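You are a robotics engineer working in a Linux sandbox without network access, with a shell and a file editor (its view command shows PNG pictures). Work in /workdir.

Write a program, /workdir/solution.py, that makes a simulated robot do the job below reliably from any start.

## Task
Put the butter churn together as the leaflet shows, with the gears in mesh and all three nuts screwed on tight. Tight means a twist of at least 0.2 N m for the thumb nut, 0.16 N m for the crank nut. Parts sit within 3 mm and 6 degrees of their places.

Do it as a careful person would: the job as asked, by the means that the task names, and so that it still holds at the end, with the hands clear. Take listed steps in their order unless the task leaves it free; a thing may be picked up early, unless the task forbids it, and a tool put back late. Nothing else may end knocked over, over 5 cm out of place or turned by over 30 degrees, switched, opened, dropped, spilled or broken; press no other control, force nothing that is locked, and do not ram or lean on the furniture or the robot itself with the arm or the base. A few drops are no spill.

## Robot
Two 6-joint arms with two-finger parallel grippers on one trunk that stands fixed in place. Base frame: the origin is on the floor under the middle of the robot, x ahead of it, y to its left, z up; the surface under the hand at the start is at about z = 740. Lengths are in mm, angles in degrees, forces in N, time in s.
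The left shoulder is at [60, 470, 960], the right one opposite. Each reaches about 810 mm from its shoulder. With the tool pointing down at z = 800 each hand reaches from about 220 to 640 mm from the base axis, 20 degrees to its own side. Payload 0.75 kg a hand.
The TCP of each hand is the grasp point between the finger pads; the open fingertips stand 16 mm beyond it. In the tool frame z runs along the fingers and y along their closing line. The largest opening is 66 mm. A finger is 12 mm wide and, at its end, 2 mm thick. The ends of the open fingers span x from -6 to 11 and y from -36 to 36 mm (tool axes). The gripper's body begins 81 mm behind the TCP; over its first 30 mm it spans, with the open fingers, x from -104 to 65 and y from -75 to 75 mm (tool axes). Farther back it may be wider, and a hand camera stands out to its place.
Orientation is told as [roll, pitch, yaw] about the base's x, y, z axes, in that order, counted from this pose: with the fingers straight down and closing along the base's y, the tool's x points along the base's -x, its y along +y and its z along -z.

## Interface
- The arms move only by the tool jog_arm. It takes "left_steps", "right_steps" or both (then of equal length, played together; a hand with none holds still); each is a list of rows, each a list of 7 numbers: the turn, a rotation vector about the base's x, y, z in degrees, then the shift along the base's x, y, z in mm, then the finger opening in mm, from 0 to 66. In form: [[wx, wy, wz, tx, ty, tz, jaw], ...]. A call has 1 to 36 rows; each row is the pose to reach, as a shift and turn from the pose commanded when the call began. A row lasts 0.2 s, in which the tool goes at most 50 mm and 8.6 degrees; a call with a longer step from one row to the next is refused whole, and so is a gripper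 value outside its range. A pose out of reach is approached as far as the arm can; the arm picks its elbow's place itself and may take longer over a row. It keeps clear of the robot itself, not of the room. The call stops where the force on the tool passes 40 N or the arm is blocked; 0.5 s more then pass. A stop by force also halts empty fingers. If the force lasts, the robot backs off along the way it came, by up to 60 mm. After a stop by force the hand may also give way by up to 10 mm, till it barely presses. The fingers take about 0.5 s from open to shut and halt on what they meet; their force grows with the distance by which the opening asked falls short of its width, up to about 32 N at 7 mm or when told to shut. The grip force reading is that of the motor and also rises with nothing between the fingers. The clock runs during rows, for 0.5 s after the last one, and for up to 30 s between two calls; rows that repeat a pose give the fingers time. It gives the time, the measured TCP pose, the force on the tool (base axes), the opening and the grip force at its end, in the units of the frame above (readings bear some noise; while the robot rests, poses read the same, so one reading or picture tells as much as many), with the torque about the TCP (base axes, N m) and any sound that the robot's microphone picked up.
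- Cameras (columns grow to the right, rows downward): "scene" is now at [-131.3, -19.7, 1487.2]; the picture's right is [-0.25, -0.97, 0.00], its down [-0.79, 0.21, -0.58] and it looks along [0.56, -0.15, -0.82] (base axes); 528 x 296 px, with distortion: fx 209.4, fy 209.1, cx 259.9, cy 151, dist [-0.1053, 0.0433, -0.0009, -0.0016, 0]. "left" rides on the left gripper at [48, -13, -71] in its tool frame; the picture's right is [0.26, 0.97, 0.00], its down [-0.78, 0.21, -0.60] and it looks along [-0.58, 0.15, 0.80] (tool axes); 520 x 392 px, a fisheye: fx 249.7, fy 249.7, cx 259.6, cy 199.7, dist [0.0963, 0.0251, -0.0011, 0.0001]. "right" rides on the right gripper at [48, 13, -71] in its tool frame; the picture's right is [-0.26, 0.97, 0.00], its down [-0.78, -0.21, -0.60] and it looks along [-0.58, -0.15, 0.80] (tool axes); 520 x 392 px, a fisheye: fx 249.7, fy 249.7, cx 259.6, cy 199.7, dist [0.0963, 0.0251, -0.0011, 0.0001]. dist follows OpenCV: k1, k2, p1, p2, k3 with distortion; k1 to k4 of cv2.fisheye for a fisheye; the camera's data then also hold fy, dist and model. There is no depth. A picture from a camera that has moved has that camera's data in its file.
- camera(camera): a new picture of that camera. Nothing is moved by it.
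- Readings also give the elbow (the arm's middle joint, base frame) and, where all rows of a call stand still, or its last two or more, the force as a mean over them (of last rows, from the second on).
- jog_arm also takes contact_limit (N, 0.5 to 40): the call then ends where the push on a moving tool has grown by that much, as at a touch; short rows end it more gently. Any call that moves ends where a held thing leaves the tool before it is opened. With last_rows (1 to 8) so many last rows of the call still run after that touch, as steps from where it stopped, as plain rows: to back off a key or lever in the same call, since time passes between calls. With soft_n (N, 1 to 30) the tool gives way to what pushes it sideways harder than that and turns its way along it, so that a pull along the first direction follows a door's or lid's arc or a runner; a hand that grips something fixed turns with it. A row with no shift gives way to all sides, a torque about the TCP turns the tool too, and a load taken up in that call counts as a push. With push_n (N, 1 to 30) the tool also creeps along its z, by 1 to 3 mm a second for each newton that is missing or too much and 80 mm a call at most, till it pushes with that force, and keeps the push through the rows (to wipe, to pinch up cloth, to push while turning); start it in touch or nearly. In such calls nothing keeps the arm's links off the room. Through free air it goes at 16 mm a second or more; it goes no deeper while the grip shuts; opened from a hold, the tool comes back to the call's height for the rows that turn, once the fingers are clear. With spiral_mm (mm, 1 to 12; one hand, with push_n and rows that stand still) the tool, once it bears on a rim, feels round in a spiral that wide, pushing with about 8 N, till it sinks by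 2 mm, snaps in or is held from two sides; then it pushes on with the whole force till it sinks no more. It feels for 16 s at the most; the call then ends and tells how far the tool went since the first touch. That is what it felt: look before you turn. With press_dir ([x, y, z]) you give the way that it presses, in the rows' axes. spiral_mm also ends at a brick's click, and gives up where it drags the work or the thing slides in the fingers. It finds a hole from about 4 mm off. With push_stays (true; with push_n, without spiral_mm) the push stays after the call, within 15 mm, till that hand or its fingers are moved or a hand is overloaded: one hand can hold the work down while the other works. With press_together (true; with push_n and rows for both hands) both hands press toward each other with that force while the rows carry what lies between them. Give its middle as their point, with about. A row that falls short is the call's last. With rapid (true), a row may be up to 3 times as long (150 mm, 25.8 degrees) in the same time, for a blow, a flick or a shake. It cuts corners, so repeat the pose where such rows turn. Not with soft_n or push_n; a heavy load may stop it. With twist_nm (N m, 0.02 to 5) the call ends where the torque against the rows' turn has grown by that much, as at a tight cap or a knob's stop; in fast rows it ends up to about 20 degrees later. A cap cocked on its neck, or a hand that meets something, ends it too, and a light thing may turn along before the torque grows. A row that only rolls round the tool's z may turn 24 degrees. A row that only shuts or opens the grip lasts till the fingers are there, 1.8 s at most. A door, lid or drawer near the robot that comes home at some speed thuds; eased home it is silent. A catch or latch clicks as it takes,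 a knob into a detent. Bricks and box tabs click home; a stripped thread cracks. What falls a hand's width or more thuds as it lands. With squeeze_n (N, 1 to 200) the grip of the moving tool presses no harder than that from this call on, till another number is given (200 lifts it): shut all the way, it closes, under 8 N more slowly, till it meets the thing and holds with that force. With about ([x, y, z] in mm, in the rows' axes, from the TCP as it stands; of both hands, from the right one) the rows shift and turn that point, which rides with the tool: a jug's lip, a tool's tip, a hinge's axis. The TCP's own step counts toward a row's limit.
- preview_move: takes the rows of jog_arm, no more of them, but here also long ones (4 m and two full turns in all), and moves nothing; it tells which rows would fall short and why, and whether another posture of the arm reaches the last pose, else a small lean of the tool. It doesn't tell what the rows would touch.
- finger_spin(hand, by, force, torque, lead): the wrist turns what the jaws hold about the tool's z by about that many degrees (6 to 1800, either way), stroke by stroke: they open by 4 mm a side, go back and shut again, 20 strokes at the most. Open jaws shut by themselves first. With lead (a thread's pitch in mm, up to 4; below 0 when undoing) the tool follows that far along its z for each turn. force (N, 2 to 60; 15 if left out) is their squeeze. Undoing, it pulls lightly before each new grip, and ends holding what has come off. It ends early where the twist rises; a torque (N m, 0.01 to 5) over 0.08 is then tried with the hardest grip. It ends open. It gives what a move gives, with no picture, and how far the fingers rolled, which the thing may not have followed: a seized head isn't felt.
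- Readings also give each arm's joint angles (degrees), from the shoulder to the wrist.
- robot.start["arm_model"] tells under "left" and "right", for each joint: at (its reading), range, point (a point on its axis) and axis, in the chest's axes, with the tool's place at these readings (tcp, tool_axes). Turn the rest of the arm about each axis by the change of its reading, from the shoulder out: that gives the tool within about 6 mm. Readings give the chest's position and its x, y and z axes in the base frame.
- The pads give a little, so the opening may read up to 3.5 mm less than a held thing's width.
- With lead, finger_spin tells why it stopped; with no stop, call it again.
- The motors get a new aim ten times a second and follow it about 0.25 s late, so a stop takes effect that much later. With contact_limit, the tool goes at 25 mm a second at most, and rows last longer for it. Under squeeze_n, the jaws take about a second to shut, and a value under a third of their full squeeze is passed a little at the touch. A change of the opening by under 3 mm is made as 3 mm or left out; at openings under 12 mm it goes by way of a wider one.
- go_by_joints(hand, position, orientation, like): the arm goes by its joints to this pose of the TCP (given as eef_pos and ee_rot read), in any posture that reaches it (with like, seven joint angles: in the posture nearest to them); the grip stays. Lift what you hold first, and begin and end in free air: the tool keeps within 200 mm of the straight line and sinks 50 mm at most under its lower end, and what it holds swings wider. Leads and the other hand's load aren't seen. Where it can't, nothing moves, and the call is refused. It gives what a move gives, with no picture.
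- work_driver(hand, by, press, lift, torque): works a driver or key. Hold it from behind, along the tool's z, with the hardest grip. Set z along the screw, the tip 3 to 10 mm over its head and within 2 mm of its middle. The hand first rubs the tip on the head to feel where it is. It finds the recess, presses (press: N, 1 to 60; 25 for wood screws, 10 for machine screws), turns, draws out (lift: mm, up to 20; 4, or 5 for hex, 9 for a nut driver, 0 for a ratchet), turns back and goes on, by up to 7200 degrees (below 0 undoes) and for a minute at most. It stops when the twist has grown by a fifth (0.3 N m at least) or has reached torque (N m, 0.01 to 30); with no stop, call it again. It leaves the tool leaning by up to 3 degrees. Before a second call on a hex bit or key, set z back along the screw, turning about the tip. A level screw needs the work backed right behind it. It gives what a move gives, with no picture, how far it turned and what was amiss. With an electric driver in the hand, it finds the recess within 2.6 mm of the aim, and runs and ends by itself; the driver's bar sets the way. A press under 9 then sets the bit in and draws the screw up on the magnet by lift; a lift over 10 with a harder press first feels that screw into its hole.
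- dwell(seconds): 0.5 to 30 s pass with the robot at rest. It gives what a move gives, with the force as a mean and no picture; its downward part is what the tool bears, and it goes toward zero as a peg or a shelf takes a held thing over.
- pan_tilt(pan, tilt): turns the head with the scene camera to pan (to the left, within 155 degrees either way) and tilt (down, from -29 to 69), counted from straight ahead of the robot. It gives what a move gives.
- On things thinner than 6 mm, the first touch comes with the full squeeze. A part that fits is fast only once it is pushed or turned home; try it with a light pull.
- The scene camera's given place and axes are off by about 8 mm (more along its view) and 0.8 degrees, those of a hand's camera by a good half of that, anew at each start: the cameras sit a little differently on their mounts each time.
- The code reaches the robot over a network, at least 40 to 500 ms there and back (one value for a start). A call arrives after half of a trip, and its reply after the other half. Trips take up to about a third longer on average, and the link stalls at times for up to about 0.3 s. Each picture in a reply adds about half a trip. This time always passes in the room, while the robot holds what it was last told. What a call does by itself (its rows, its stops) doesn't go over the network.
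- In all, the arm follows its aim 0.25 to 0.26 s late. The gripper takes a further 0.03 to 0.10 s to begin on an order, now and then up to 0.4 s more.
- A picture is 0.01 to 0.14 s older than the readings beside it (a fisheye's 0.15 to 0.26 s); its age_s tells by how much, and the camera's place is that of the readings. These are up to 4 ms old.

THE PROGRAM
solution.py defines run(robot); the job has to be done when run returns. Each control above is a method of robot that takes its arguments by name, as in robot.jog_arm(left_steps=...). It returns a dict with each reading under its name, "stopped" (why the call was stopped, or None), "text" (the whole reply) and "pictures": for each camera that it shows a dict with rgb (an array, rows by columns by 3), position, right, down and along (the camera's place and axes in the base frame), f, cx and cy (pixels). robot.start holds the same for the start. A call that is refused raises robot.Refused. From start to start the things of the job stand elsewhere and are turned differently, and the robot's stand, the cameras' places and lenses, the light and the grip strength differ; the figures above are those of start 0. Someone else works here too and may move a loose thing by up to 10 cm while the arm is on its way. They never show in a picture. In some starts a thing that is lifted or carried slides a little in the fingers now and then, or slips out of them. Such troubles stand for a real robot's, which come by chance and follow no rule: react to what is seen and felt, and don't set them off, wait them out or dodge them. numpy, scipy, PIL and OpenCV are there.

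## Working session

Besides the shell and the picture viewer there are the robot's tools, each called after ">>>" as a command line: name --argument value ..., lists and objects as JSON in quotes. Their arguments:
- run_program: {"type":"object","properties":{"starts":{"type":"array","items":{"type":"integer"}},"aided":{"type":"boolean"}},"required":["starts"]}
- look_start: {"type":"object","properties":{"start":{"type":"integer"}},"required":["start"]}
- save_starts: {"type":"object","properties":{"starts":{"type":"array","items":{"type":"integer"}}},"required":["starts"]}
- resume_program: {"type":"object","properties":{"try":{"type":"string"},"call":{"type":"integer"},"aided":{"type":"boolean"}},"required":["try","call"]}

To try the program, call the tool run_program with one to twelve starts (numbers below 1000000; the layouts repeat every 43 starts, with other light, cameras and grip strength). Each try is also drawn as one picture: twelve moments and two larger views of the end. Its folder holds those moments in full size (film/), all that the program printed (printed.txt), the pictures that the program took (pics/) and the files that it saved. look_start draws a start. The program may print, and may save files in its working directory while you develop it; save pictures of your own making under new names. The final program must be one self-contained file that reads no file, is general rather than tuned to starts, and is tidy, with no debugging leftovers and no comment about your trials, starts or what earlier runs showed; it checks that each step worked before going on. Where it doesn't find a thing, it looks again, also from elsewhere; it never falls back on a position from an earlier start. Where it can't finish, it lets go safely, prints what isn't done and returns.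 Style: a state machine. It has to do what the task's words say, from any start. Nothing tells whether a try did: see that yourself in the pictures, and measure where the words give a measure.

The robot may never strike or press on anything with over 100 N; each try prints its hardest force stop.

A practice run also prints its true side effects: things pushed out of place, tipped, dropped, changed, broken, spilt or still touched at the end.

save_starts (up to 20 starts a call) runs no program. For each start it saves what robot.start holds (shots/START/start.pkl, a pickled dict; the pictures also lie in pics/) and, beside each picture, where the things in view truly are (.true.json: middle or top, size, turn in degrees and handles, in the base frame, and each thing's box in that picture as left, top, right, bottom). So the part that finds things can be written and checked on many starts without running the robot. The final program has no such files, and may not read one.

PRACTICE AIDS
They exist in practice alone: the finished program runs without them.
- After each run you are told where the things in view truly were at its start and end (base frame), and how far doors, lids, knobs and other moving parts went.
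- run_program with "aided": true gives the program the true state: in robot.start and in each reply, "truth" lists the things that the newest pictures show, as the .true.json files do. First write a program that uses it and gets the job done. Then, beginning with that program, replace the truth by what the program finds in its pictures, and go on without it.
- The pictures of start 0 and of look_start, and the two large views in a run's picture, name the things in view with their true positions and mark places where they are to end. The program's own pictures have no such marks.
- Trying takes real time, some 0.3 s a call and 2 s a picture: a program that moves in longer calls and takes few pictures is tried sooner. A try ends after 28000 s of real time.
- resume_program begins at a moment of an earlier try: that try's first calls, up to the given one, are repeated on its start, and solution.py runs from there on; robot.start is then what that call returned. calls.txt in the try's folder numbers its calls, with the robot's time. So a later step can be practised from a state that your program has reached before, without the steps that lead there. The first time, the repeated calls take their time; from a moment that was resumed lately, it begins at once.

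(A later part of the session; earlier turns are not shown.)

```bash
cd /workdir; cat src/p5_bench.py src/p7_job.py
```

```text
# ---------------------------------------------------------------- the table and what stands on it

NEAR_SIDE, FAR_SIDE, HALF_WIDTH = 180.0, 720.0, 660.0
SIGHT, CLOSE_SIGHT = 520.0, 340.0
STANDS = [(295, -55), (280, -45), (265, -35), (250, -30)]
RESTING = spread(9, 9, 2.5, 0.3, 0.3, 6)
KNOWN = spread(2.5, 2.5, 1.2, 0.3, 0.3, 2)
VIEW_DOUBT = spread(1.2, 1.2, 1.2, 0.3, 0.3, 0.3)


def table_spots(picture, step, sight=SIGHT):
    """A grid over the part of the table that a picture shows."""
    spots = np.mgrid[NEAR_SIDE:FAR_SIDE:step, -HALF_WIDTH:HALF_WIDTH:step].reshape(2, -1).T
    seen = apply(inv(picture.camera), np.c_[spots, np.full(len(spots), TABLE + 15)])
    return spots[picture.shows(picture.project(seen)) & (np.linalg.norm(seen, axis=1) < sight) & (seen[:, 2] > 0)]


def levelled(T):
    return upright(*T[:3, 3], yaw_of(T))


class Bench:
    """All that is known of the frame, the parts and the trays."""

    def __init__(self):
        self.frame = Thing('frame', frame_shape(), green, 0.42, 1.0, range(-90, 90, 15), twins=(180,))
        self.frame.local = np.eye(4)
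        self.trays = [Thing('tray', tray_shape(*size), white, 0.65, 2.0, range(0, 180, 6)) for size in ((245, 270, 14), (118, 355, 20))]
        self.parts = churn_parts()
        self.paddle_end = Thing('paddle end', paddle_end_shape(), grey, 0.45, 1.5, range(0, 90, 15))
        self.named = {thing.name: thing for thing in (self.frame, *self.parts)}

    def loose(self):
        return [part for part in self.parts if part.local is None and part.held is None]

    def known(self):
        return [thing for thing in (self.frame, *self.trays, *self.parts) if thing.pose is not None]

    def rested(self, T):
        """The pose stood upright on the table or on a tray, unless it lies on top of something else."""
        if T[2, 3] > TABLE + 25:
            return levelled(T)
        in_tray = any(tray.sure and tray.shape.solids[0].hole.distance(apply(inv(tray.pose), [T[:3, 3]]))[0] < 0
                      for tray in self.trays)
        return upright(*T[:2, 3], TABLE + TRAY_FLOOR * in_tray, yaw_of(T))

    def gap(self, points, margins=0.0, without=None):
        """How much room these points have, beyond their margins, from all that stands about."""
        gap, margins = 30.0, np.broadcast_to(margins, len(points))
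        for thing in self.known():
            if thing is not without and thing.held is None:
                local = apply(inv(thing.pose), points)
                near = (np.hypot(local[:, 0], local[:, 1]) < thing.rough.radius + 40) & (local[:, 2] < thing.rough.height + 40)
                if near.any():
                    gap = min(gap, float((thing.rough.distance(local[near]) - margins[near]).min()))
        return gap

    # -- the churn

    def move_churn(self, T):
        for thing in (self.frame, *self.parts):
            if thing.local is not None:
                thing.pose = T @ thing.local

    def mount(self, part, T):
        """Notes that a part sits on the churn, by where its top is."""
        local = inv(self.frame.pose) @ T
        part.local = upright(*apply(local, (0, 0, part.shape.height))[:2], part.seat.place[2], yaw_of(local))
        part.pose, part.sure = self.frame.pose @ part.local, True

    def seats(self, part):
        """The poses in the frame in which a part fits onto what it goes on."""
        on = self.named[part.seat.on]
        place = apply(on.local, np.subtract(part.seat.place, (0, 0, 0) if on is self.frame else on.seat.place))
        yaw = yaw_of(on.local)
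        if part.name == 'large gear':
            pinion = self.named['small gear'].local
            line = bearing(pinion[:3, 3] - place)
            yaw = line - wrap(yaw_of(pinion) - line, 30) * 12 / 30
        return [upright(*place, yaw + more) for more in range(0, 360, part.seat.period or 10)]

    def lane(self):
        """The frame's way to a stand where both hands reach it from above: first nearer, then sideways."""
        start = upright(*self.frame.pose[:2, 3], TABLE, yaw_of(self.frame.pose))
        for x, y in STANDS:
            corners = [start, shifted(start, (x - start[0, 3], 0, 0)), upright(x, y, TABLE, 180 * round(yaw_of(start) / 180))]
            lane = [between(A, B, share) for A, B in zip(corners, corners[1:])
                    for share in np.linspace(0, 1, int(apart(A, B) / 70) + 2)[1:]]
            if not any(self.swept(tray, tray.pose, lane[-2:]) for tray in self.trays if tray.sure):
                break
        return lane

    def swept(self, thing, T, lane):
        points = apply(T, thing.rough.points) * (1, 1, 0) + (0, 0, TABLE + 5)
        return any(self.frame.shape.solids[0].distance(apply(inv(U), points)).min() < 12 for U in lane)

    def hinders(self, part, T, lane):
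        """Whether a part would be in the frame's way, or too near its posts to be picked up."""
        posts = apply(lane[-1], [(POST[0], side * POST[1], 0) for side in (1, -1)])
        return np.linalg.norm((posts - T[:3, 3])[:, :2], axis=1).min() < 105 or T[2, 3] < TABLE + 3 and self.swept(part, T, lane)

    # -- seeing

    @staticmethod
    def shown(picture, thing, T, sight=SIGHT + 60):
        """The share of a thing that a picture would show."""
        points = apply(inv(picture.camera) @ T, thing.rough.points)
        return float((picture.shows(picture.project(points)) & (np.linalg.norm(points, axis=1) < sight)).mean())

    def measure(self, picture, thing, expected, doubt, camera=VIEW_DOUBT, twins=False):
        """Fits a thing near where it is expected. The fit tells where it was 'seen', its 'score' and whether it is 'good'."""
        view = inv(picture.camera)
        screens = [(other.rough, view @ other.pose) for other in self.known()
                   if other is not thing and other.sure and apart(other.pose, expected) < 150]

        def belief(T):
            lever = carry_over(inv(T))
            return T, doubt + lever @ camera @ lever.T

        def match(T):
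            points, directions, sides = sketch(picture, thing.shape, T, screens, 900)
            pixels, normals = picture.normals(apply(T, points)[None], directions[None] @ T[:3, :3].T)
            return float(likeness(picture, pixels, normals, sides, thing.colour, 1).sum() / max(picture.shows(pixels).sum(), 1))

        prior = belief(view @ expected)
        fit = Fit(picture, thing.shape, hunt(picture, thing.shape, thing.colour, *prior, screens)[0], *prior, screens)
        if twins and thing.twins and fit.count:
            twist = max((upright(0, 0, 0, yaw) for yaw in (0, *thing.twins)), key=lambda twist: match(fit.pose @ twist))
            fit = Fit(picture, thing.shape, fit.pose @ twist, *belief(prior[0] @ twist), screens)
        fit.seen, fit.good = picture.camera @ fit.pose, fit.support >= thing.least and fit.count >= 25
        fit.score = fit.support + match(fit.pose) if fit.good else 0.0
        return fit

    def review(self, picture, wanted):
        """Checks the places of the loose parts that a picture shows from near by, and seeks those that are gone."""
        checked = [part for part in self.loose() if part.pose is not None
                   and (part is wanted or self.shown(picture, part, part.pose, CLOSE_SIGHT) > 0.8)]
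        for part in checked:
            fit, part.sure = self.measure(picture, part, part.pose, RESTING), False
            if fit.good and not any(other.sure for other in self.overlapping(part, fit.seen)):
                self.note(part, fit.seen)
        self.discover([picture], checked)

    def discover(self, pictures, things):
        """Looks all over the pictures for those things whose places are not known, and trusts the best finds first."""
        finds = []
        for picture, thing in itertools.product(pictures, [thing for thing in things if not thing.sure]):
            spots = table_spots(picture, 7.0 if thing in self.trays else 3.5)
            for _, T in sweep(picture, thing.rough, thing.colour, spots, TABLE + 3, thing.yaws):
                if self.shown(picture, thing, T) > 0.7 and not any(other.sure for other in self.overlapping(thing, T)):
                    fit = self.measure(picture, thing, T, spread(3, 3, 3, 0.3, 0.3, 10))
                    if fit.score > thing.telling:
                        finds.append((fit.score / thing.telling * 0.8 ** sum(apart(T, U) < 20 for U in thing.misses), thing, fit.seen))
        for _, thing, T in sorted(finds, key=lambda find: (find[1] not in self.trays, -find[0])):
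            if not thing.sure and not any(other.sure for other in self.overlapping(thing, T)):
                self.note(thing, T)

    def overlapping(self, thing, T):
        def within(a, A, b, B):
            return b.rough.distance(apply(inv(B) @ A, [(0, 0, 6), a.rough.heart])).min() < 6
        if thing in self.trays:
            return [tray for tray in self.trays if tray is not thing and tray.sure and apart(tray.pose, T) < 170]
        return [other for other in self.known() if other is not thing and other not in self.trays and T[2, 3] < TABLE + 25
                and (within(thing, T, other, other.pose) or within(other, other.pose, thing, T))]

    def note(self, thing, T):
        for other in self.overlapping(thing, T):
            if other.local is None:
                other.pose = None
        thing.pose, thing.sure = upright(*T[:2, 3], TABLE, yaw_of(T)) if thing in self.trays else self.rested(T), True
# ---------------------------------------------------------------- the job

PATIENCE = 6
FRAME_VIEWS = [(317, 0, 0, 5.0), (283, 30, 0, 2.0), (254, 5, 55, 1.5), (254, 5, -55, 1.5)]
SURVEYS = [[(550, 190, 0), (550, 400, 0), (330, 300, 0)], [(380, 50, -40), (620, 300, 40), (450, 470, -40), (260, 420, 40)]]


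class Job:
    """The state machine: each state is a method that gives the next one."""

    def __init__(self, robot):
        self.robot, self.bench = robot, Bench()
        self.hands = {side: Hand(robot, side, self.bench) for side in ('left', 'right')}
        self.hand, self.part = None, None
        self.sightings, self.marks, self.setbacks = [], [], Counter()
        self.surveyed = False

    def run(self):
        state = self.start
        while state is not None:
            try:
                state = state()
            except (Trouble, self.robot.Refused) as trouble:
                print(f'{state.__name__}: {trouble}')
                self.setbacks[self.part] += 1
                if state == self.give_up:
                    state = self.let_go
                elif state == self.let_go:
                    state = self.report
                else:
                    state = self.recover if self.setbacks[self.part] <= PATIENCE else self.give_up

    def park(self, but=None):
        for hand in self.hands.values():
            if hand.side != but:
                hand.park()

    def use(self, side):
        """Makes one hand the working one, with the other out of its way."""
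        self.park(but=side)
        self.hand = self.hands[side]
        return self.hand

    def drawn_in(self):
        frame = self.bench.frame
        return apart(frame.pose, self.bench.lane()[-1]) < 25 or any(part.local is not None for part in self.bench.parts)

    def frame_from_above(self):
        """The frame's pose as the head's camera shows it."""
        frame = self.bench.frame
        for pan, tilt in ((0, 48), (25, 55), (-25, 55)):
            self.robot.pan_tilt(pan=pan, tilt=tilt)
            picture = Picture(self.robot.camera(camera='scene')['pictures']['scene'])
            picture.camera = picture.told
            spots = table_spots(picture, 7.0, 1200)
            spots = spots[np.abs(spots[:, 1] - 12 * pan) < 300]
            for merit, T in sweep(picture, frame.shape, green, spots, TABLE, frame.yaws, 1):
                if merit > 0.45:
                    return T
        raise Trouble('the frame is not to be seen')

    def study_frame(self, hand, sightings, marks):
        """Looks at the frame from several sides, and after each picture works out the arms' errors anew."""
        frame, count = self.bench.frame, 0
        for distance, lean, roll, _ in FRAME_VIEWS:
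            picture = hand.view(apply(frame.pose, (0, 0, 50)), distance, lean, roll, gauge=True)
            doubt = FRAME_VIEWS[count][3]
            fit = self.bench.measure(picture, frame, frame.pose, spread(8, 8, 0.3, 0.2, 0.2, 5),
                                     spread(*[3 * doubt] * 3, *[doubt] * 3), twins=not sightings)
            if fit.support > 0.5:
                count += 1
                sightings.append((hand, picture.joints, fit, len(marks) - 1))
                marks[-1][2] = yaw_of(fit.seen)
                marks[:] = calibrate(list(self.hands.values()), sightings, marks)
                self.bench.move_churn(upright(*marks[-1][:2], TABLE, marks[-1][2]))
        return count

    def move_together(self, goals):
        count = int(max(apart(hand.pose, goal) for hand, goal in goals.items()) / 10) + 2
        aims = {hand: [hand.aim(*row) for row in zip(*hand.course([hand.pose, goal], eased(count)))] for hand, goal in goals.items()}
        reply = self.robot.jog_arm(**{hand.side + '_steps': hand.rows_for(rows) for hand, rows in aims.items()})
        for hand, rows in aims.items():
            hand.account(reply, rows[-1])
        if reply['stopped']:
            raise Trouble(f'the frame does not come along: {reply["stopped"]}')

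    def behold(self, part, height=0.0):
        """Makes sure by sight that a part is on the churn, so high above its seat."""
        hand, bench = self.use(part.side), self.bench
        for roll in (None, 40, -40):
            picture = hand.snap() if roll is None else hand.view(apply(part.pose, part.shape.heart), 170, roll=roll)
            hand.see_churn(picture, part.seat.guide)
            fit = bench.measure(picture, part, raised(part.pose, height), spread(2, 2, 3, 1.5, 1.5, 3))
            error = apply(inv(bench.frame.pose), fit.seen[:3, 3]) - part.seat.place
            if fit.good and norm(error[:2]) < 5 and abs(error[2] - height) < 4:
                return bench.mount(part, fit.seen)
        part.local, part.pose, part.sure = None, fit.seen, fit.good
        raise Trouble(f'the {part.name} does not sit in its place')

    # -- states

    def start(self):
        self.park()
        return self.choose

    def choose(self):
        bench = self.bench
        self.part = next((part for part in bench.parts if not part.done), None)
        if self.part is None:
            return self.finish
        if not bench.frame.sure:
            return self.locate
        if not self.surveyed or self.part.pose is None:
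            return self.survey
        if not self.drawn_in():
            lane = bench.lane()
            self.part = next((part for part in bench.loose() if part.pose is not None and bench.hinders(part, part.pose, lane)), None)
            return self.draw_in if self.part is None else self.find
        if self.part.local is not None:
            return self.resume if self.part.thread else self.inspect
        return self.aim

    def locate(self):
        """Finds the frame, and by it the arms' own errors."""
        self.park()
        first = self.frame_from_above()
        self.bench.move_churn(first)
        sightings, marks = list(self.sightings), [*self.marks, np.r_[first[:2, 3], yaw_of(first)]]
        counts = []
        for hand in self.hands.values():
            counts.append(self.study_frame(hand, sightings, marks))
            hand.park()
        if min(counts) < 2 or apart(self.frame_from_above(), first) > 15:
            calibrate(list(self.hands.values()), self.sightings, self.marks)
            raise Trouble('the frame was not seen in one place throughout')
        self.sightings, self.marks, self.bench.frame.sure = sightings, marks, True
        return self.choose

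    def survey(self):
        """Looks over the whole table for the loose parts and the trays."""
        loose = self.bench.loose()
        for part in loose:
            part.sure = False
        for places in SURVEYS:
            pictures = []
            for hand in self.hands.values():
                self.use(hand.side)
                pictures += [hand.view((x, hand.sign * y, TABLE), 330, roll=hand.sign * roll) for x, y, roll in places]
            self.bench.discover(pictures, [*self.bench.trays, *loose])
            if all(part.sure for part in loose):
                break
        self.surveyed = True
        for part in loose:
            part.pose = part.pose if part.sure else None
        if self.part.pose is None:
            raise Trouble(f'the {self.part.name} is not to be seen')
        return self.choose

    def draw_in(self):
        """Slides the frame by its posts to where both hands reach it from above."""
        frame, lane = self.bench.frame, self.bench.lane()
        posts = sorted((POST, POST * (1, -1)), key=lambda post: -apply(frame.pose, (*post, 0))[1])
        for hand, post in zip(self.hands.values(), posts):
            grasp = hand.best_grasp(frame, Grip(post, 75, POST_TOP, 46, 11.0, 32))
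            if grasp.tool is None:
                raise Trouble(f'the {hand.side} hand cannot reach the frame')
            hand.reach_for(grasp)
        frame.sure = False
        for hand in self.hands.values():
            hand.clasp('post', 11.0)
        holds = {hand: inv(upright(*frame.pose[:2, 3], TABLE, yaw_of(frame.pose))) @ hand.pose for hand in self.hands.values()}
        for T in lane:
            self.move_together({hand: shifted(T, (-6, 0, 0)) @ hold for hand, hold in holds.items()})
            self.bench.move_churn(T)
        for hand in self.hands.values():
            hand.grip(46)
        for hand in self.hands.values():
            hand.release(46)
        return self.choose

    def aim(self):
        """Sees, with an empty hand, just how the things sit that the next part has to fit."""
        bench, seat = self.bench, self.part.seat
        names = {seat.on, seat.guide} | ({'small gear'} if self.part.name == 'large gear' else set())
        mates = [part for part in bench.parts if part.name in names]
        if mates:
            hand = self.use(self.part.side)
            picture = hand.view(apply(bench.frame.pose, (*seat.place[:2], STUD_TOP)), 140)
            if not hand.see_churn(picture, 'frame') and not hand.see_churn(picture, seat.guide):
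                bench.frame.sure = False
                raise Trouble('the churn is not where it was')
            for mate in mates:
                if mate.name != 'paddle':
                    fit = bench.measure(picture, mate, mate.pose, spread(1.5, 1.5, 1, 0.3, 0.3, 3), twins=True)
                elif bench.named['bridge'].done:
                    fit = bench.measure(picture, bench.paddle_end, mate.pose, spread(1.5, 1.5, 0.5, 0.05, 0.05, 6), VIEW_DOUBT / 100)
                else:
                    fit = bench.measure(picture, mate, mate.pose, spread(1.5, 1.5, 1, 1.5, 1.5, 12))
                if fit.good:
                    bench.mount(mate, fit.seen)
        return self.find

    def find(self):
        """Looks at the part and its neighbours from above, and round about if it is gone."""
        part = self.part
        hand = self.use(part.side)
        for distance, roll in ((250, 0), (330, 50), (330, -50)):
            if part.pose is not None:
                place = apply(part.pose, part.shape.heart)
            self.bench.review(hand.view(place, distance, roll=roll), part)
            if part.sure:
                return self.pick
        part.pose = None
        raise Trouble(f'the {part.name} is gone from its place')

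    def pick(self):
        part = self.part
        for side in sorted(self.hands, key=lambda side: side != part.side):
            grasp = self.hands[side].best_grasp(part, part.grip)
            if grasp.tool is not None:
                part.misses.append(part.pose)
                self.use(side).pick_up(grasp)
                part.misses.pop()
                return self.put_on if self.drawn_in() else self.set_aside
        raise Trouble(f'no hand can take the {part.name} where it is')

    def set_aside(self):
        """Puts the part down where it is in nobody's way and easy to take."""
        self.hand.set_down(self.hand.free_spot(self.hands[self.part.side], self.bench.lane()))
        return self.choose

    def put_on(self):
        hand, part = self.hand, self.part
        seat = hand.best_seat() if hand.side == part.side else None
        if seat is None:
            self.setbacks[part] += 0.5
            return self.set_aside
        hand.hover(seat)
        if part.thread:
            hand.start_thread(seat)
            return self.screw
        hand.lower(seat)
        hand.release(part.grip.opening - 2)
        self.bench.mount(part, part.pose)
        return self.inspect

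    def resume(self):
        """Brings the fingers back around a nut that is on its stud."""
        hand, nut = self.use(self.part.side), self.part
        if not hand.see_churn(hand.view(apply(nut.pose, nut.shape.heart), 140), nut.seat.guide):
            self.bench.frame.sure = False
            raise Trouble('the churn is not where it was')
        self.behold(nut, nut.still_to_go)
        hand.jaw = nut.grip.opening - 4
        hand.go(hand.around(nut, 30))
        hand.travel(hand.around(nut, 3), 10)
        return self.screw

    def screw(self):
        self.hand.tighten(self.part)
        return self.inspect

    def inspect(self):
        """Checks that the part sits in its place."""
        self.behold(self.part)
        self.part.done = True
        return self.choose

    def recover(self):
        """Gets both hands into free air after a setback."""
        for hand in self.hands.values():
            hand.sure = False
            if hand.dropped:
                part, hand.cargo = hand.cargo, None
                part.pose, part.held, part.sure = upright(*apply(hand.pose, part.held[:3, 3])[:2], TABLE), None, False
            if hand.cargo is None and hand.jaw == 0:
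                hand.release(min(hand.opening + 20, OPEN))
            clear = hand.cleared(raised(hand.pose, 10))
            hand.slide(clear)
        if self.hand is not None and self.hand.cargo is not None:
            return self.put_on if self.bench.frame.sure and self.drawn_in() and self.setbacks[self.part] % 2 else self.set_aside
        return self.choose

    def give_up(self):
        if self.hand is not None and self.hand.cargo is not None and not self.hand.dropped:
            self.hand.slide(self.hand.cleared(self.hand.pose))
            self.set_aside()
        return self.let_go

    def let_go(self):
        for hand in self.hands.values():
            if hand.jaw == 0:
                hand.release(min(hand.opening + 20, OPEN))
        return self.finish()

    def finish(self):
        self.park()
        return self.report

    def report(self):
        missing = [part.name for part in self.bench.parts if not part.done]
        print('Not in place: ' + ', '.join(missing) + '.' if missing else 'The churn is put together.')


def run(robot):
    Job(robot).run()
```

```bash
cd /workdir; cat src/p4_arm.py
```

```text
# ---------------------------------------------------------------- arms

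JOINTS = [0, 1, 3, 4, 5, 6]
FINE = [1, 3, 4]
DOWN = np.diag([-1.0, 1.0, -1.0])
PLAY = np.array([0.22, 0.6, 0.5, 0.15, 0.18, 0.35])
DROOP = np.array([0.0, 0.00127, 0.0015, 0.0, 0.0, 0.0])
REACH = 588.0
OPEN = 66.0


class Trouble(Exception):
    """A step did not work."""


def eased(count):
    """Shares of a way, row by row, that begin and end gently."""
    shares = np.arange(1, count + 1) / count
    return shares - 0.2 * np.sin(2 * np.pi * shares) / (2 * np.pi)


class Chain:
    """An arm's kinematics."""

    def __init__(self, model, chest):
        self.rest = np.array(model['at'])[JOINTS]
        self.limits = np.array(model['range'])[JOINTS]
        self.points = np.array(model['point'])[JOINTS] + chest
        self.axes = unit(np.array(model['axis'])[JOINTS])
        self.tool = pose(np.array(model['tcp']) + chest, Rotation.from_matrix(np.array(model['tool_axes']).T).as_matrix())
        self.shoulder, self.sense = self.points[1], np.sign(self.axes[0, 2])
        self.hand = norm(self.tool[:3, 3] - self.points[4])

    def forward(self, joints):
        """The tool's pose, and a point and the direction of each joint's axis."""
        T, points, axes = np.eye(4), np.zeros((6, 3)), np.zeros((6, 3))
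        for k, angle in enumerate(joints - self.rest):
            points[k], axes[k] = apply(T, self.points[k]), T[:3, :3] @ self.axes[k]
            R = turn(self.axes[k] * angle)
            T = T @ pose(self.points[k] - R @ self.points[k], R)
        return T @ self.tool, points, axes

    def slopes(self, joints, point=(0, 0, 0)):
        """The tool's pose, and how a point of the tool shifts and turns with each joint."""
        T, points, axes = self.forward(joints)
        return T, np.r_[np.radians(np.cross(axes, apply(T, point) - points)).T, axes.T]

    def load(self, joints):
        """The moment of the arm's own weight about each joint, in units of the hand's weight."""
        T, points, axes = self.forward(joints)
        masses = [(1, 0.6, (points[1] + points[2]) / 2), (2, 0.6, points[3]), (5, 1.0, (points[4] + T[:3, 3]) / 2)]
        return sum(-mass * np.cross(axes, place - points)[:, 2] * (np.arange(6) <= link) for link, mass, place in masses)

    def wrist(self, T):
        return T[:3, 3] - self.hand * T[:3, 2]

    def inverse(self, goal, joints=None):
        if joints is None:
            heading = bearing(self.wrist(goal) - self.shoulder)
            joints = np.array([self.sense * heading, 30, 80, 0, 60, self.sense * wrap(heading - yaw_of(goal @ pose(axes=DOWN)))])
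        for _ in range(30):
            T, J = self.slopes(joints)
            error = np.r_[goal[:3, 3] - T[:3, 3], turn_of(goal[:3, :3] @ T[:3, :3].T)]
            if np.abs(error).max() < 2e-3:
                break
            step = np.linalg.solve(J.T @ J + 1e-5 * np.eye(6), J.T @ error)
            joints = joints + step / max(1, np.abs(step).max() / 20)
        return joints


class Arm:
    """One arm with its camera. Poses are true ones: the readings put right by the calibration."""

    def __init__(self, robot, side):
        self.robot, self.side, start = robot, side, robot.start
        self.chain = Chain(start['arm_model'][side], np.array(start['chest position']))
        self.errors = np.zeros(8)
        self.take(start)
        self.aimed, self.sure, self.trail, self.jaw = self.joints, False, np.zeros(6), OPEN
        self.told_mount = inv(self.chain.forward(self.joints)[0]) @ Picture(start['pictures'][side]).told
        self.mount, self.mounts, self.cargo = self.told_mount, [], None

    def take(self, reply):
        self.reply = reply
        read = {name: reply[f'{self.side}_{name}'] for name in ('eef_pos', 'ee_rot', 'joint angles', 'opening', 'ft_force')}
        axes = Rotation.from_euler('xyz', read['ee_rot'], degrees=True).as_matrix() @ DOWN
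        self.joints = self.chain.inverse(pose(read['eef_pos'], axes), np.array(read['joint angles'])[JOINTS])
        self.opening, self.force = read['opening'], np.array(read['ft_force'])
        self.twist = float(axes[:, 2] @ reply[self.side + '_ft_torque'])

    def bent(self, joints, errors=None):
        """The links' true angles at these readings: each has an offset, and two give under the arm's weight."""
        errors = self.errors if errors is None else errors
        return joints + errors[:6] + np.r_[0, errors[6:], 0, 0, 0] * (self.chain.load(joints) - (0, 800, 350, 0, 0, 0)) / 1000

    @property
    def pose(self):
        return self.chain.forward(self.bent(self.joints))[0]

    def joints_for(self, goal, near=None):
        angles = self.chain.inverse(goal, None if near is None else near + self.errors[:6])
        return 2 * angles - self.errors[:6] - self.bent(angles - self.errors[:6])

    def stretch(self, goal):
        return norm(self.chain.wrist(goal) - self.chain.shoulder)

    def axes(self, place, lean=0.0, roll=0.0):
        """Fingers down and leaning away from the shoulder; without roll the camera is on the shoulder's side."""
        heading = bearing(np.asarray(place) - self.chain.shoulder)
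        return turn((0, 0, heading)) @ turn((0, -lean, 0)) @ turn((0, 0, roll)) @ DOWN

    # -- motion

    @property
    def slack(self):
        """How far each joint's aim lies beyond the one that would just hold it."""
        return self.aimed - self.aim(self.joints, 0)

    def aim(self, joints, slack):
        """The angles to command, so that the soft joints come to rest at these readings."""
        return joints - DROOP * self.chain.load(joints) - self.trail + slack

    def rows_for(self, aims):
        origin = self.chain.forward(self.aimed)[0]
        poses = [self.chain.forward(aim)[0] for aim in aims]
        return [[*map(float, turn_of(T[:3, :3] @ origin[:3, :3].T)), *map(float, (T - origin)[:3, 3]), self.jaw] for T in poses]

    @staticmethod
    def taken_up(slack, change):
        """The slack that each joint needs to make its change; the shoulder may need more to lift the arm."""
        way = np.sign(change)
        most = PLAY * np.where(way * (0, 1, 0, 0, 0, 0) < 0, 2.5, 1.35)
        return np.where(way == 0, slack, way * np.clip(way * slack, PLAY, most))

    @property
    def dropped(self):
        return self.cargo is not None and self.opening < 0.6 * self.cargo.grip.width

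    def account(self, reply, aim):
        self.take(reply)
        if 'out of reach' in reply['text'] or 'would meet the robot' in reply['text']:
            reply['stopped'] = reply['stopped'] or 'out of reach'
        self.aimed = self.joints if reply['stopped'] else aim
        self.sure &= not reply['stopped']
        if self.dropped:
            raise Trouble(f'the {self.cargo.name} slipped out of the {self.side} hand')
        return reply

    def anchor(self):
        """In free air: commands a whole pose, so that the aim is known exactly."""
        aim = self.aim(self.joints, 0)
        T = self.chain.forward(aim)[0]
        angles = Rotation.from_matrix(T[:3, :3] @ DOWN).as_euler('xyz', degrees=True)
        self.sure = True
        self.account(self.robot.go_by_joints(hand=self.side, position=T[:3, 3].tolist(), orientation=angles.tolist()), aim)

    def way(self, goal):
        """Poses along the straight way to a goal, turning the way round that the last joint allows."""
        start, end = self.pose, self.joints_for(goal)
        swing = goal[:3, :3] @ start[:3, :3].T
        expected = self.chain.sense * (end[0] - self.joints[0] - wrap(end[5]) + self.joints[5])
        yaw = expected + wrap(yaw_of(swing) - expected)
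        tilt = turn_of(turn((0, 0, -yaw)) @ swing)
        count = int(max(norm((goal - start)[:3, 3]), 3 * abs(yaw), 3 * norm(tilt)) / 20) + 2
        return [pose(start[:3, 3] + share * (goal - start)[:3, 3], turn((0, 0, share * yaw)) @ turn(share * tilt) @ start[:3, :3])
                for share in np.linspace(0, 1, count)]

    def course(self, poses, places):
        """Joint readings and slacks at these fractional places along a list of poses."""
        path, slacks, joints, slack = [], [], self.joints, self.slack
        for place in places:
            k = min(int(place), len(poses) - 2)
            before, joints = joints, self.joints_for(between(poses[k], poses[k + 1], place - k), joints)
            way = np.sign(joints - before) * (np.abs(joints - before) > 0.05)
            slack = np.where(way == 0, slack, way * PLAY)
            path.append(joints)
            slacks.append(slack)
        return np.array(path), np.array(slacks)

    def play(self, path, slacks, hold=1, **options):
        aims = [self.aim(joints, slack) for joints, slack in zip(path, slacks)]
        return self.account(self.robot.jog_arm(**{self.side + '_steps': self.rows_for(aims + aims[-1:] * hold)}, **options), aims[-1])

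    def follow(self, poses, pace):
        """Goes along poses through free air, and learns how the joints trail their aims."""
        if max(map(self.stretch, poses[1:])) > max(REACH + 10, self.stretch(poses[0])):
            raise Trouble(f'the {self.side} hand cannot reach {np.round(poses[-1][:3, 3])}')
        steps = [step_of(inv(A) @ B) for A, B in zip(poses, poses[1:])]
        lengths = np.cumsum([0] + [max(norm(step[:3]), 5 * norm(step[3:]), 1e-3) for step in steps])
        legs = int(lengths[-1] / (27 * pace)) + 1
        for leg in range(legs):
            shares = (leg + eased(int(1.2 * lengths[-1] / legs / pace + 1.5))) / legs
            before = self.joints
            path, slacks = self.course(poses, np.interp(shares * lengths[-1], lengths, np.arange(len(poses))))
            reply = self.play(path, slacks, hold=2)
            if reply['stopped']:
                raise Trouble(f'the {self.side} arm was stopped: {reply["stopped"]}')
            slack, moved = self.slack, np.abs(self.joints - before) > 1.5
            self.trail += np.where(moved, 0.5 * (slacks[-1] - slack), np.clip(slack, -1.35 * PLAY, 1.35 * PLAY) - slack)

    def travel(self, goal, pace=25.0):
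        self.follow(self.way(goal), pace)

    def slide(self, goal):
        """A short straight move while the tool may be touching something."""
        return self.play(*self.course([self.pose, goal], eased(int(norm((goal - self.pose)[:3, 3]) / 5) + 2)))

    def miss(self, goal, point):
        T = self.pose
        return np.r_[apply(goal, point) - apply(T, point), turn_of(goal[:3, :3] @ T[:3, :3].T)]

    def settle(self, goal, point=(0, 0, 0), within=(0.8, 1.5, 1.2), tries=8):
        """Creeps to a pose till a point of the tool is within (sideways, up or down, degrees) of its place."""
        rested = np.zeros(6, bool)
        for attempt in range(tries):
            error = self.miss(goal, point)
            roll = error[3:] @ self.pose[:3, 2]
            if norm(error[3:] - roll * self.pose[:3, 2]) > within[2] * (1 + (attempt > 1)) or norm(error[:2]) > 3 + within[0]:
                change = self.joints_for(goal, self.joints) - self.joints
            elif abs(error[2]) > within[1] or norm(error[:2]) > within[0] or abs(roll) > within[2]:
                change = self.change_for(error[:3], point) + np.r_[np.zeros(5), roll * self.chain.sense]
                change *= (1, abs(error[2]) > within[1], 1, 1, 1, abs(roll) > within[2] / 2)
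            else:
                return True
            moving = np.abs(change) > 0.1
            slack = np.where(moving, self.taken_up(self.slack, change), self.slack * rested)
            self.shift(change * moving, slack)
            rested = ~moving
        return False

    def shift(self, change, slack, **options):
        """A small move of the joints, which ends with this slack."""
        count = int(np.abs(change + slack - self.slack).sum() / 4) + 1
        shares = np.arange(1, count + 1)[:, None] / count
        return self.play(self.joints + shares * change, self.slack + shares * (slack - self.slack), **options)

    def relax(self):
        """Stops pressing on whatever the hand touches."""
        self.shift(np.zeros(6), np.zeros(6))

    def change_for(self, shift, point):
        """Changes of the shoulder and wrist joints that shift a point of the tool."""
        change = np.zeros(6)
        change[FINE] = np.linalg.solve(self.chain.slopes(self.bent(self.joints), point)[1][:3, FINE], shift)
        return change

    def dip(self, shift, point):
        """Lowers a point of the tool from the shoulder, steering it with the wrist."""
        change = self.change_for(shift, point)
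        slack = self.taken_up(self.slack, change * (np.abs(change) > 0.1))
        shares = np.linspace(0, 1, 6)[1:, None] ** np.array([1, 1, 1, 0.01, 0.01, 1])
        return self.play(self.joints + shares * change, self.slack + shares * (slack - self.slack))

    def peck(self, shift, point, roll=0.0, lift=3.4):
        """Lifts off from the shoulder, and comes down again with the aim shifted."""
        change = self.change_for(shift, point) + np.r_[np.zeros(5), roll]
        path = [self.joints + share * change - np.r_[0, height * lift, 0, 0, 0, 0]
                for share, height in zip((0, 0, 0.5) + (1,) * 7, (0.5, 1, 1, 1, 1, 0.8, 0.6, 0.4, 0.2, 0))]
        return self.play(path, [self.slack] * len(path))

    def roll(self, angle, pace=20.0, axis=0.0, **options):
        """Turns the tool clockwise as seen from behind, about its own axis or one that lies so far along its x."""
        T, count = self.chain.forward(self.aimed)[0], int(np.ceil(abs(angle) / pace))
        angles = np.linspace(0, angle, count + 1)[1:]
        poses = [T @ upright(axis, 0, 0, part) @ pose((-axis, 0, 0)) for part in angles]
        rows = [[*map(float, T[:3, 2] * part), *map(float, (U - T)[:3, 3]), self.jaw] for part, U in zip(angles, poses)]
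        aim = self.chain.inverse(poses[-1], self.aimed + np.r_[np.zeros(5), angle * self.chain.sense])
        return self.account(self.robot.jog_arm(**{self.side + '_steps': rows + rows[-1:]}, **options), aim)

    def grip(self, opening, **options):
        self.jaw = float(np.clip(opening, 0, OPEN))
        self.play([self.joints], [self.slack], hold=2, **options)
        return self.opening

    # -- camera

    def snap(self, gauge=False):
        picture = Picture(self.robot.camera(camera=self.side)['pictures'][self.side])
        if gauge:
            self.gauge_mount(picture)
        picture.mask(finger_shape(round(self.opening, 1)), inv(self.mount))
        picture.joints, picture.tool = self.joints, self.pose
        picture.camera = picture.tool @ self.mount
        return picture

    def gauge_mount(self, picture):
        """Finds how the camera sits on the hand, from the outline of the fingers."""
        fingers, told = finger_shape(round(self.opening, 1)), inv(self.told_mount)
        doubt = carry_over(self.told_mount) @ spread(3.5, 3.5, 5, 0.25, 0.25, 0.25) @ carry_over(self.told_mount).T
        start, _ = hunt(picture, fingers, dark, told, doubt, edges=0.3)
        fit = Fit(picture, fingers, start, told, doubt, contour=True)
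        self.mounts.append((fit.support, step_of(told @ inv(fit.pose))))
        best = max(support for support, _ in self.mounts)
        self.mount = self.told_mount @ nudge(np.median([step for support, step in self.mounts if support > best - 0.1], axis=0))


ARM_DOUBT = spread(0.6, 0.6, 0.6, 0.15, 0.15, 0.15)


def calibrate(arms, sightings, marks):
    """Finds the arms' joint errors and the frame's places that best explain all sightings of the frame.

    A sighting is (arm, joints, fit, index of the frame's place); a mark is (x, y, yaw) of such a place.
    """
    deviation = np.r_[np.tile([3.0] * 6 + [1.0] * 2, len(arms)), np.tile([200.0, 200, 60], len(marks))]
    expected = np.r_[np.zeros(8 * len(arms)), np.ravel(marks)]
    state = np.r_[np.ravel([arm.errors for arm in arms]), np.ravel(marks)]
    for _ in range(6):
        weights, pull = np.diag(deviation ** -2), (expected - state) / deviation ** 2
        for arm, joints, fit, mark in sightings:
            index = np.r_[8 * arms.index(arm) + np.arange(8), 8 * len(arms) + 3 * mark + np.arange(3)]

            def misfit(values):
                camera = arm.chain.forward(arm.bent(joints, values[:8]))[0] @ arm.mount
                return step_of(inv(camera @ fit.pose) @ upright(values[8], values[9], TABLE, values[10]))
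            error = misfit(state[index])
            J = np.array([misfit(state[index] + step) - error for step in 0.01 * np.eye(11)]).T / 0.01
            lever = carry_over(inv(fit.pose))
            trust = np.linalg.inv(np.linalg.inv(fit.weights + 1e-4 * np.eye(6)) + lever @ ARM_DOUBT @ lever.T)
            fit.misfit = float(error @ trust @ error)
            trust = trust / np.sqrt(1 + fit.misfit / 20)
            weights[np.ix_(index, index)] += J.T @ trust @ J
            pull[index] -= J.T @ trust @ error
        state = state + np.linalg.solve(weights, pull)
    for k, arm in enumerate(arms):
        arm.errors = state[8 * k:8 * k + 8]
    return state[8 * len(arms):].reshape(-1, 3)
```

```bash
cd /workdir; cat src/p3_sight.py
```

```text
# ---------------------------------------------------------------- pictures

class Picture:
    """One camera picture with its lens."""

    def __init__(self, data):
        self.rgb = np.ascontiguousarray(data['rgb'])
        self.image = cv2.GaussianBlur(self.rgb.astype(np.float32), (0, 0), 0.6)
        self.focal = np.array([data['f'], data.get('fy', data['f'])], float)
        self.centre = np.array([data['cx'], data['cy']], float)
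        self.dist = np.asarray(data['dist'], float)
        self.fisheye = data['model'] == 'fisheye'
        axes = np.array([data['right'], data['down'], data['along']], float).T
        self.told = pose(data['position'], Rotation.from_matrix(axes).as_matrix())
        self.size = np.array(self.rgb.shape[1::-1])
        self.free = np.ones(self.rgb.shape[:2], np.uint8)
        self.maps = {}

    def project(self, points):
        """Pixels of points given in the camera's axes."""
        x, y, z = np.moveaxis(np.asarray(points, float), -1, 0)
        k = self.dist
        if self.fisheye:
            r = np.hypot(x, y) + 1e-12
            t = np.minimum(np.arctan2(r, z), 1.6)
            t2 = t * t
            scale = t * (1 + t2 * (k[0] + t2 * (k[1] + t2 * (k[2] + t2 * k[3])))) / r
            flat = np.stack([x * scale, y * scale], -1)
        else:
            x, y = x / np.maximum(z, 1e-3), y / np.maximum(z, 1e-3)
            r2 = x * x + y * y
            scale = 1 + r2 * (k[0] + r2 * (k[1] + r2 * k[4]))
            flat = np.stack([x * scale + 2 * k[2] * x * y + k[3] * (r2 + 2 * x * x),
                             y * scale + k[2] * (r2 + 2 * y * y) + 2 * k[3] * x * y], -1)
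        return flat * self.focal + self.centre

    def rays(self, pixels):
        flat = ((np.asarray(pixels, float) - self.centre) / self.focal).reshape(-1, 1, 2)
        undo = cv2.fisheye.undistortPoints if self.fisheye else cv2.undistortPoints
        flat = undo(flat, np.eye(3), self.dist).reshape(-1, 2)
        return unit(np.c_[flat, np.ones(len(flat))])

    def shows(self, pixels, border=3):
        inside = ((pixels > border) & (pixels < self.size - 1 - border)).all(-1)
        spots = np.clip(np.round(pixels).astype(int), 0, self.size - 1)
        return inside & (self.free[spots[..., 1], spots[..., 0]] > 0)

    def sample(self, pixels, image=None):
        grid = pixels.astype(np.float32).reshape(len(pixels), -1, 2)
        values = cv2.remap(self.image if image is None else image, grid[..., 0], grid[..., 1],
                           cv2.INTER_LINEAR, borderMode=cv2.BORDER_REPLICATE)
        return values.reshape(pixels.shape[:-1] + values.shape[2:])

    def normals(self, points, directions):
        pixels = self.project(points)
        along = self.project(points + 0.05 * directions) - pixels
        along /= np.linalg.norm(along, axis=-1, keepdims=True) + 1e-12
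        return pixels, np.stack([-along[..., 1], along[..., 0]], -1)

    def edge_table(self, pixels, normals, reach, lines):
        """For each half pixel across each point: the offset and strength of the likeliest edge near there."""
        offsets = np.arange(-reach - 1.0, reach + 1.01, 0.5, dtype=np.float32)
        along = np.c_[normals[:, 1], -normals[:, 0]]
        line = pixels[:, None] + offsets[None, :, None] * normals[:, None]
        before, middle, after = (self.sample(line + k * along[:, None]) for k in (-0.8, 0, 0.8))
        profile = (before + middle + after) / 3
        slope = np.linalg.norm(profile[:, 2:] - profile[:, :-2], axis=-1)
        if lines.any():
            grey = profile[lines].mean(-1)
            slope[lines] = 3 * (cv2.GaussianBlur(grey, (15, 1), 4) - cv2.GaussianBlur(grey, (5, 1), 1))[:, 1:-1]
        askew = np.linalg.norm(after - before, axis=-1)[:, 2:-2] / 1.6
        left, top, right = slope[:, :-2], slope[:, 1:-1], slope[:, 2:]
        offsets = offsets[2:-2]
        strength = ((top >= left) & (top > right) & (top > 2.5)) * top ** 3 / (top ** 2 + 2 * askew ** 2 + 1e-6)
        exact = offsets + 0.25 * np.clip((left - right) / np.minimum(left - 2 * top + right, -1e-6), -1, 1)
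        nearness = 1 / (1 + (offsets[:, None] - offsets) ** 2)
        best = ((strength / (strength + 8))[:, None, :] * nearness).argmax(2)
        return np.take_along_axis(exact, best, 1), np.take_along_axis(strength, best, 1)

    def grain(self, blur):
        """Map of the edges' directions, as the cosine and sine of twice their normal's angle."""
        if blur not in self.maps:
            smooth = cv2.GaussianBlur(self.image, (0, 0), 0.7)
            gx, gy = cv2.Sobel(smooth, -1, 1, 0) / 8, cv2.Sobel(smooth, -1, 0, 1) / 8
            xx, xy, yy = (gx * gx).sum(2), (gx * gy).sum(2), (gy * gy).sum(2)
            field = np.dstack([xx - yy, 2 * xy]) * (self.free / (xx + yy + 16))[..., None]
            self.maps[blur] = cv2.GaussianBlur(field, (0, 0), blur)
        return self.maps[blur]

    def tint(self, colour, blur):
        """Map from 0 to 1 of how well each pixel has the colour."""
        if (colour, blur) not in self.maps:
            match = np.clip(colour(*np.moveaxis(self.image, -1, 0)), 0, 1)
            self.maps[colour, blur] = cv2.GaussianBlur(match, (0, 0), blur)
        return self.maps[colour, blur]

    def mask(self, shape, T):
        """Marks what a near shape covers."""
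        covered = np.zeros_like(self.free)
        for solid in shape.solids:
            corners = np.vstack([solid.low, solid.high])
            points = np.vstack([a + np.linspace(0, 1, 7)[:, None] * (corners - a)[:, None] for a in corners])
            pixels = np.clip(self.project(apply(T, points.reshape(-1, 3))), -2000, 2000)
            cv2.fillConvexPoly(covered, cv2.convexHull(np.round(pixels).astype(np.int32)), 1)
        self.free = 1 - cv2.dilate(covered, np.ones((5, 5), np.uint8))
        self.maps = {}


# ---------------------------------------------------------------- fitting shapes to pictures
# Poses are in the camera's axes here; a doubt is the covariance of a step in the shape's own axes.

PROBE = 0.01
PROBES = [nudge(step) for step in PROBE * np.eye(6)]


def outline(picture, shape, T, screens=(), whole=False):
    """The shape's edge points that should show, with their directions and tags."""
    eye = inv(T)[:3, 3]
    points, directions, tags = shape.edges(eye)
    keep = np.ones(len(points), bool) if whole else picture.shows(picture.project(apply(T, points)))
    keep[keep] = ~shape.hides(points[keep], eye)
    for other, U in screens:
        keep[keep] = ~other.hides(apply(inv(U) @ T, points[keep]), inv(U)[:3, 3])
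    return points[keep], directions[keep], tags[keep]


def contour_sides(shape, T, points, directions):
    """For each edge point: 1 or -1 where the shape fills only that side of it, else 0."""
    eye = inv(T)[:3, 3]
    across = unit(np.cross(points - eye, directions))
    filled = [shape.hides(eye + 4 * (points + side * across - eye), eye, 0) for side in (0.7, -0.7)]
    return filled[0].astype(int) - filled[1]


def sketch(picture, shape, T, screens, count):
    """A sample of the shape's edge points, with their directions and the sides on which its colour lies."""
    points, directions, tags = outline(picture, shape, T, screens, whole=True)
    chosen = np.random.default_rng(0).permutation(len(points))[:count]
    points, directions = points[chosen], directions[chosen]
    return points, directions, contour_sides(shape, T, points, directions) * shape.painted(tags[chosen])


def likeness(picture, pixels, normals, sides, colour, blur, edges=1.0):
    """For each point: how well the picture shows an edge there, with the colour on its filled side."""
    field = picture.sample(pixels, picture.grain(blur))
    nx, ny = normals[..., 0], normals[..., 1]
    match = edges * (field[..., 0] * (nx * nx - ny * ny) + field[..., 1] * 2 * nx * ny) * np.sqrt(blur)
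    if colour:
        tint, gap = picture.tint(colour, blur), (1 + blur) * normals
        ahead, behind = picture.sample(pixels + gap, tint), picture.sample(pixels - gap, tint)
        match = match + 1.5 * sides * (ahead - behind) + 0.15 * (sides == 0) * (ahead + behind)
    return match * picture.shows(pixels)


def hunt(picture, shape, colour, T, doubt, screens=(), tries=150, edges=1.0):
    """The pose within the doubt at which the shape's edges and colour match best."""
    random = np.random.default_rng(0)
    values, axes = np.linalg.eigh(doubt)
    scale = axes * np.sqrt(values)
    middle, width, merit = np.zeros(6), np.eye(6), 0.0
    for round_ in range(12):
        if round_ % 4 == 0:
            points, directions, sides = sketch(picture, shape, T @ nudge(scale @ middle), screens, 160)
            if len(points) < 8:
                return T, 0.0
        draws = middle + random.standard_normal((tries, 6)) @ width.T
        draws[0] = middle
        steps = draws @ scale.T
        turns = T[:3, :3] @ Rotation.from_rotvec(steps[:, 3:], degrees=True).as_matrix()
        placed = points @ turns.transpose(0, 2, 1) + apply(T, steps[:, :3])[:, None]
        pixels, normals = picture.normals(placed, directions @ turns.transpose(0, 2, 1))
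        scatter = np.sqrt(np.mean(((pixels - pixels[0]) * normals).sum(-1) ** 2))
        blur = min((1, 2, 4, 8), key=lambda b: abs(np.log(b * 3 / (scatter + 0.1))))
        merits = likeness(picture, pixels, normals, sides, colour, blur, edges).mean(1) - 0.003 * (draws ** 2).sum(1)
        elite = draws[np.argsort(-merits)[:max(10, tries // 12)]]
        width = np.linalg.cholesky(0.45 * width @ width.T + 0.55 * np.cov(elite.T))
        middle, merit = elite.mean(0), float(merits.max())
    return T @ nudge(scale @ middle), merit


def sweep(picture, shape, colour, spots, height, yaws, count=5):
    """The likeliest poses of an upright shape among these spots and yaws, in the base frame."""
    view, best = inv(picture.camera), np.full((len(spots), 2), -1.0)
    cells = np.unique(spots // 120, axis=0, return_inverse=True)[1].ravel()
    for cell, yaw in itertools.product(np.unique(cells), yaws):
        members = np.flatnonzero(cells == cell)
        if colour and shape.radius < 100:
            hearts = apply(view, apply(upright(0, 0, height, yaw), shape.heart) + np.c_[spots[members], 0 * members])
            members = members[picture.sample(picture.project(hearts)[None], picture.tint(colour, 4))[0] > 0.1]
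        if not len(members):
            continue
        middle = spots[members].mean(0)
        T = view @ upright(*middle, height, yaw)
        points, directions, sides = sketch(picture, shape, T, (), 90)
        placed = apply(T, points)
        normals = picture.normals(placed, directions @ T[:3, :3].T)[1]
        pixels = picture.project(placed + ((spots[members] - middle) @ view[:3, :2].T)[:, None])
        merits = likeness(picture, pixels, normals, sides, colour, 2).mean(1)
        better = merits > best[members, 0]
        best[members[better]] = np.c_[merits, np.full(len(merits), yaw)][better]
    found = []
    while len(found) < count and len(best) and best[:, 0].max() > 0.25:
        k = best[:, 0].argmax()
        found.append((best[k, 0], upright(*spots[k], height, best[k, 1])))
        best[np.linalg.norm(spots - spots[k], axis=1) < 10 + shape.radius / 3, 0] = -1
    return found


class Fit:
    """A shape drawn onto a picture's edges, from a start that is near the truth."""

    def __init__(self, picture, shape, start, expected, doubt, screens=(), contour=False):
        self.picture, self.expected, self.belief = picture, expected, np.linalg.inv(doubt)
        self.pose, self.support, self.count, self.merit, self.weights = start, 0.0, 0, 0.0, np.zeros((6, 6))
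        self.random = np.random.default_rng(0)
        for limit, stages in ((300, ((12, 3.0), (8, 1.5))), (900, ((4, 0), (4, 0)))):
            self.points, self.directions, self.tags = outline(picture, shape, self.pose, screens)
            if contour and len(self.points):
                self.keep(contour_sides(shape, self.pose, self.points, self.directions) != 0)
            if len(self.points) < 12:
                return
            self.keep(self.random.permutation(len(self.points))[:limit])
            for reach, scatter in stages:
                self.draw(reach, scatter)
        self.count = len(self.points)
        self.matched = (self.strength > 5) & (np.abs(self.offsets) < 0.9)
        self.support = float(self.matched.mean())

    def keep(self, chosen):
        self.points, self.directions, self.tags = self.points[chosen], self.directions[chosen], self.tags[chosen]

    def draw(self, reach, scatter):
        """Lets many poses, scattered by so many pixels, sink onto the edges, and takes the best."""
        T, count = self.pose, len(self.points)
        self.pixels, normals = self.picture.normals(apply(T, self.points), self.directions @ T[:3, :3].T)
        moved = self.picture.project(np.array([apply(T @ step, self.points) for step in PROBES]))
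        slopes = ((moved - self.pixels) * normals).sum(-1) / PROBE
        squares = (slopes[:, None] * slopes).reshape(36, count).T
        places, strengths = self.picture.edge_table(self.pixels, normals, reach, self.tags == 'line')
        astray, share = step_of(inv(T) @ self.expected), min(1, 80 / count)
        soft = np.linalg.cholesky(np.linalg.inv(6 * slopes @ slopes.T / count + self.belief * scatter ** 2 + 1e-9 * np.eye(6)))
        steps = np.zeros((1, 6))
        for width in (scatter, scatter / 2) if scatter else (0,):
            if width:
                steps = np.vstack([steps, np.resize(steps, (60, 6)) + width * self.random.standard_normal((60, 6)) @ soft.T])
            for kernel in np.geomspace(max(width * 0.7, 1), 0.8, 9):
                shifts = steps @ slopes
                cells = np.arange(count), np.clip(np.round(2 * (shifts + reach)).astype(int), 0, places.shape[1] - 1)
                offsets, strength = places[cells] - shifts, strengths[cells]
                clear = share * strength / (strength + 8)
                merits = (clear * np.exp(-offsets ** 2)).sum(1) - 0.15 * ((astray - steps) @ self.belief * (astray - steps)).sum(1)
                weight = 4 * clear / (1 + (offsets / kernel) ** 2) ** 2
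                weights = (weight @ squares).reshape(-1, 6, 6)
                pull = (weight * offsets) @ slopes.T + (astray - steps) @ self.belief
                steps = steps + 1.5 * np.linalg.solve(weights + self.belief, pull[..., None])[..., 0]
            order = np.argsort(-merits)
            steps = steps[order[:5]]
        self.pose, self.merit, self.weights = T @ nudge(steps[0]), float(merits[order[0]]), weights[order[0]]
        self.offsets, self.strength = offsets[order[0]], strength[order[0]]
```

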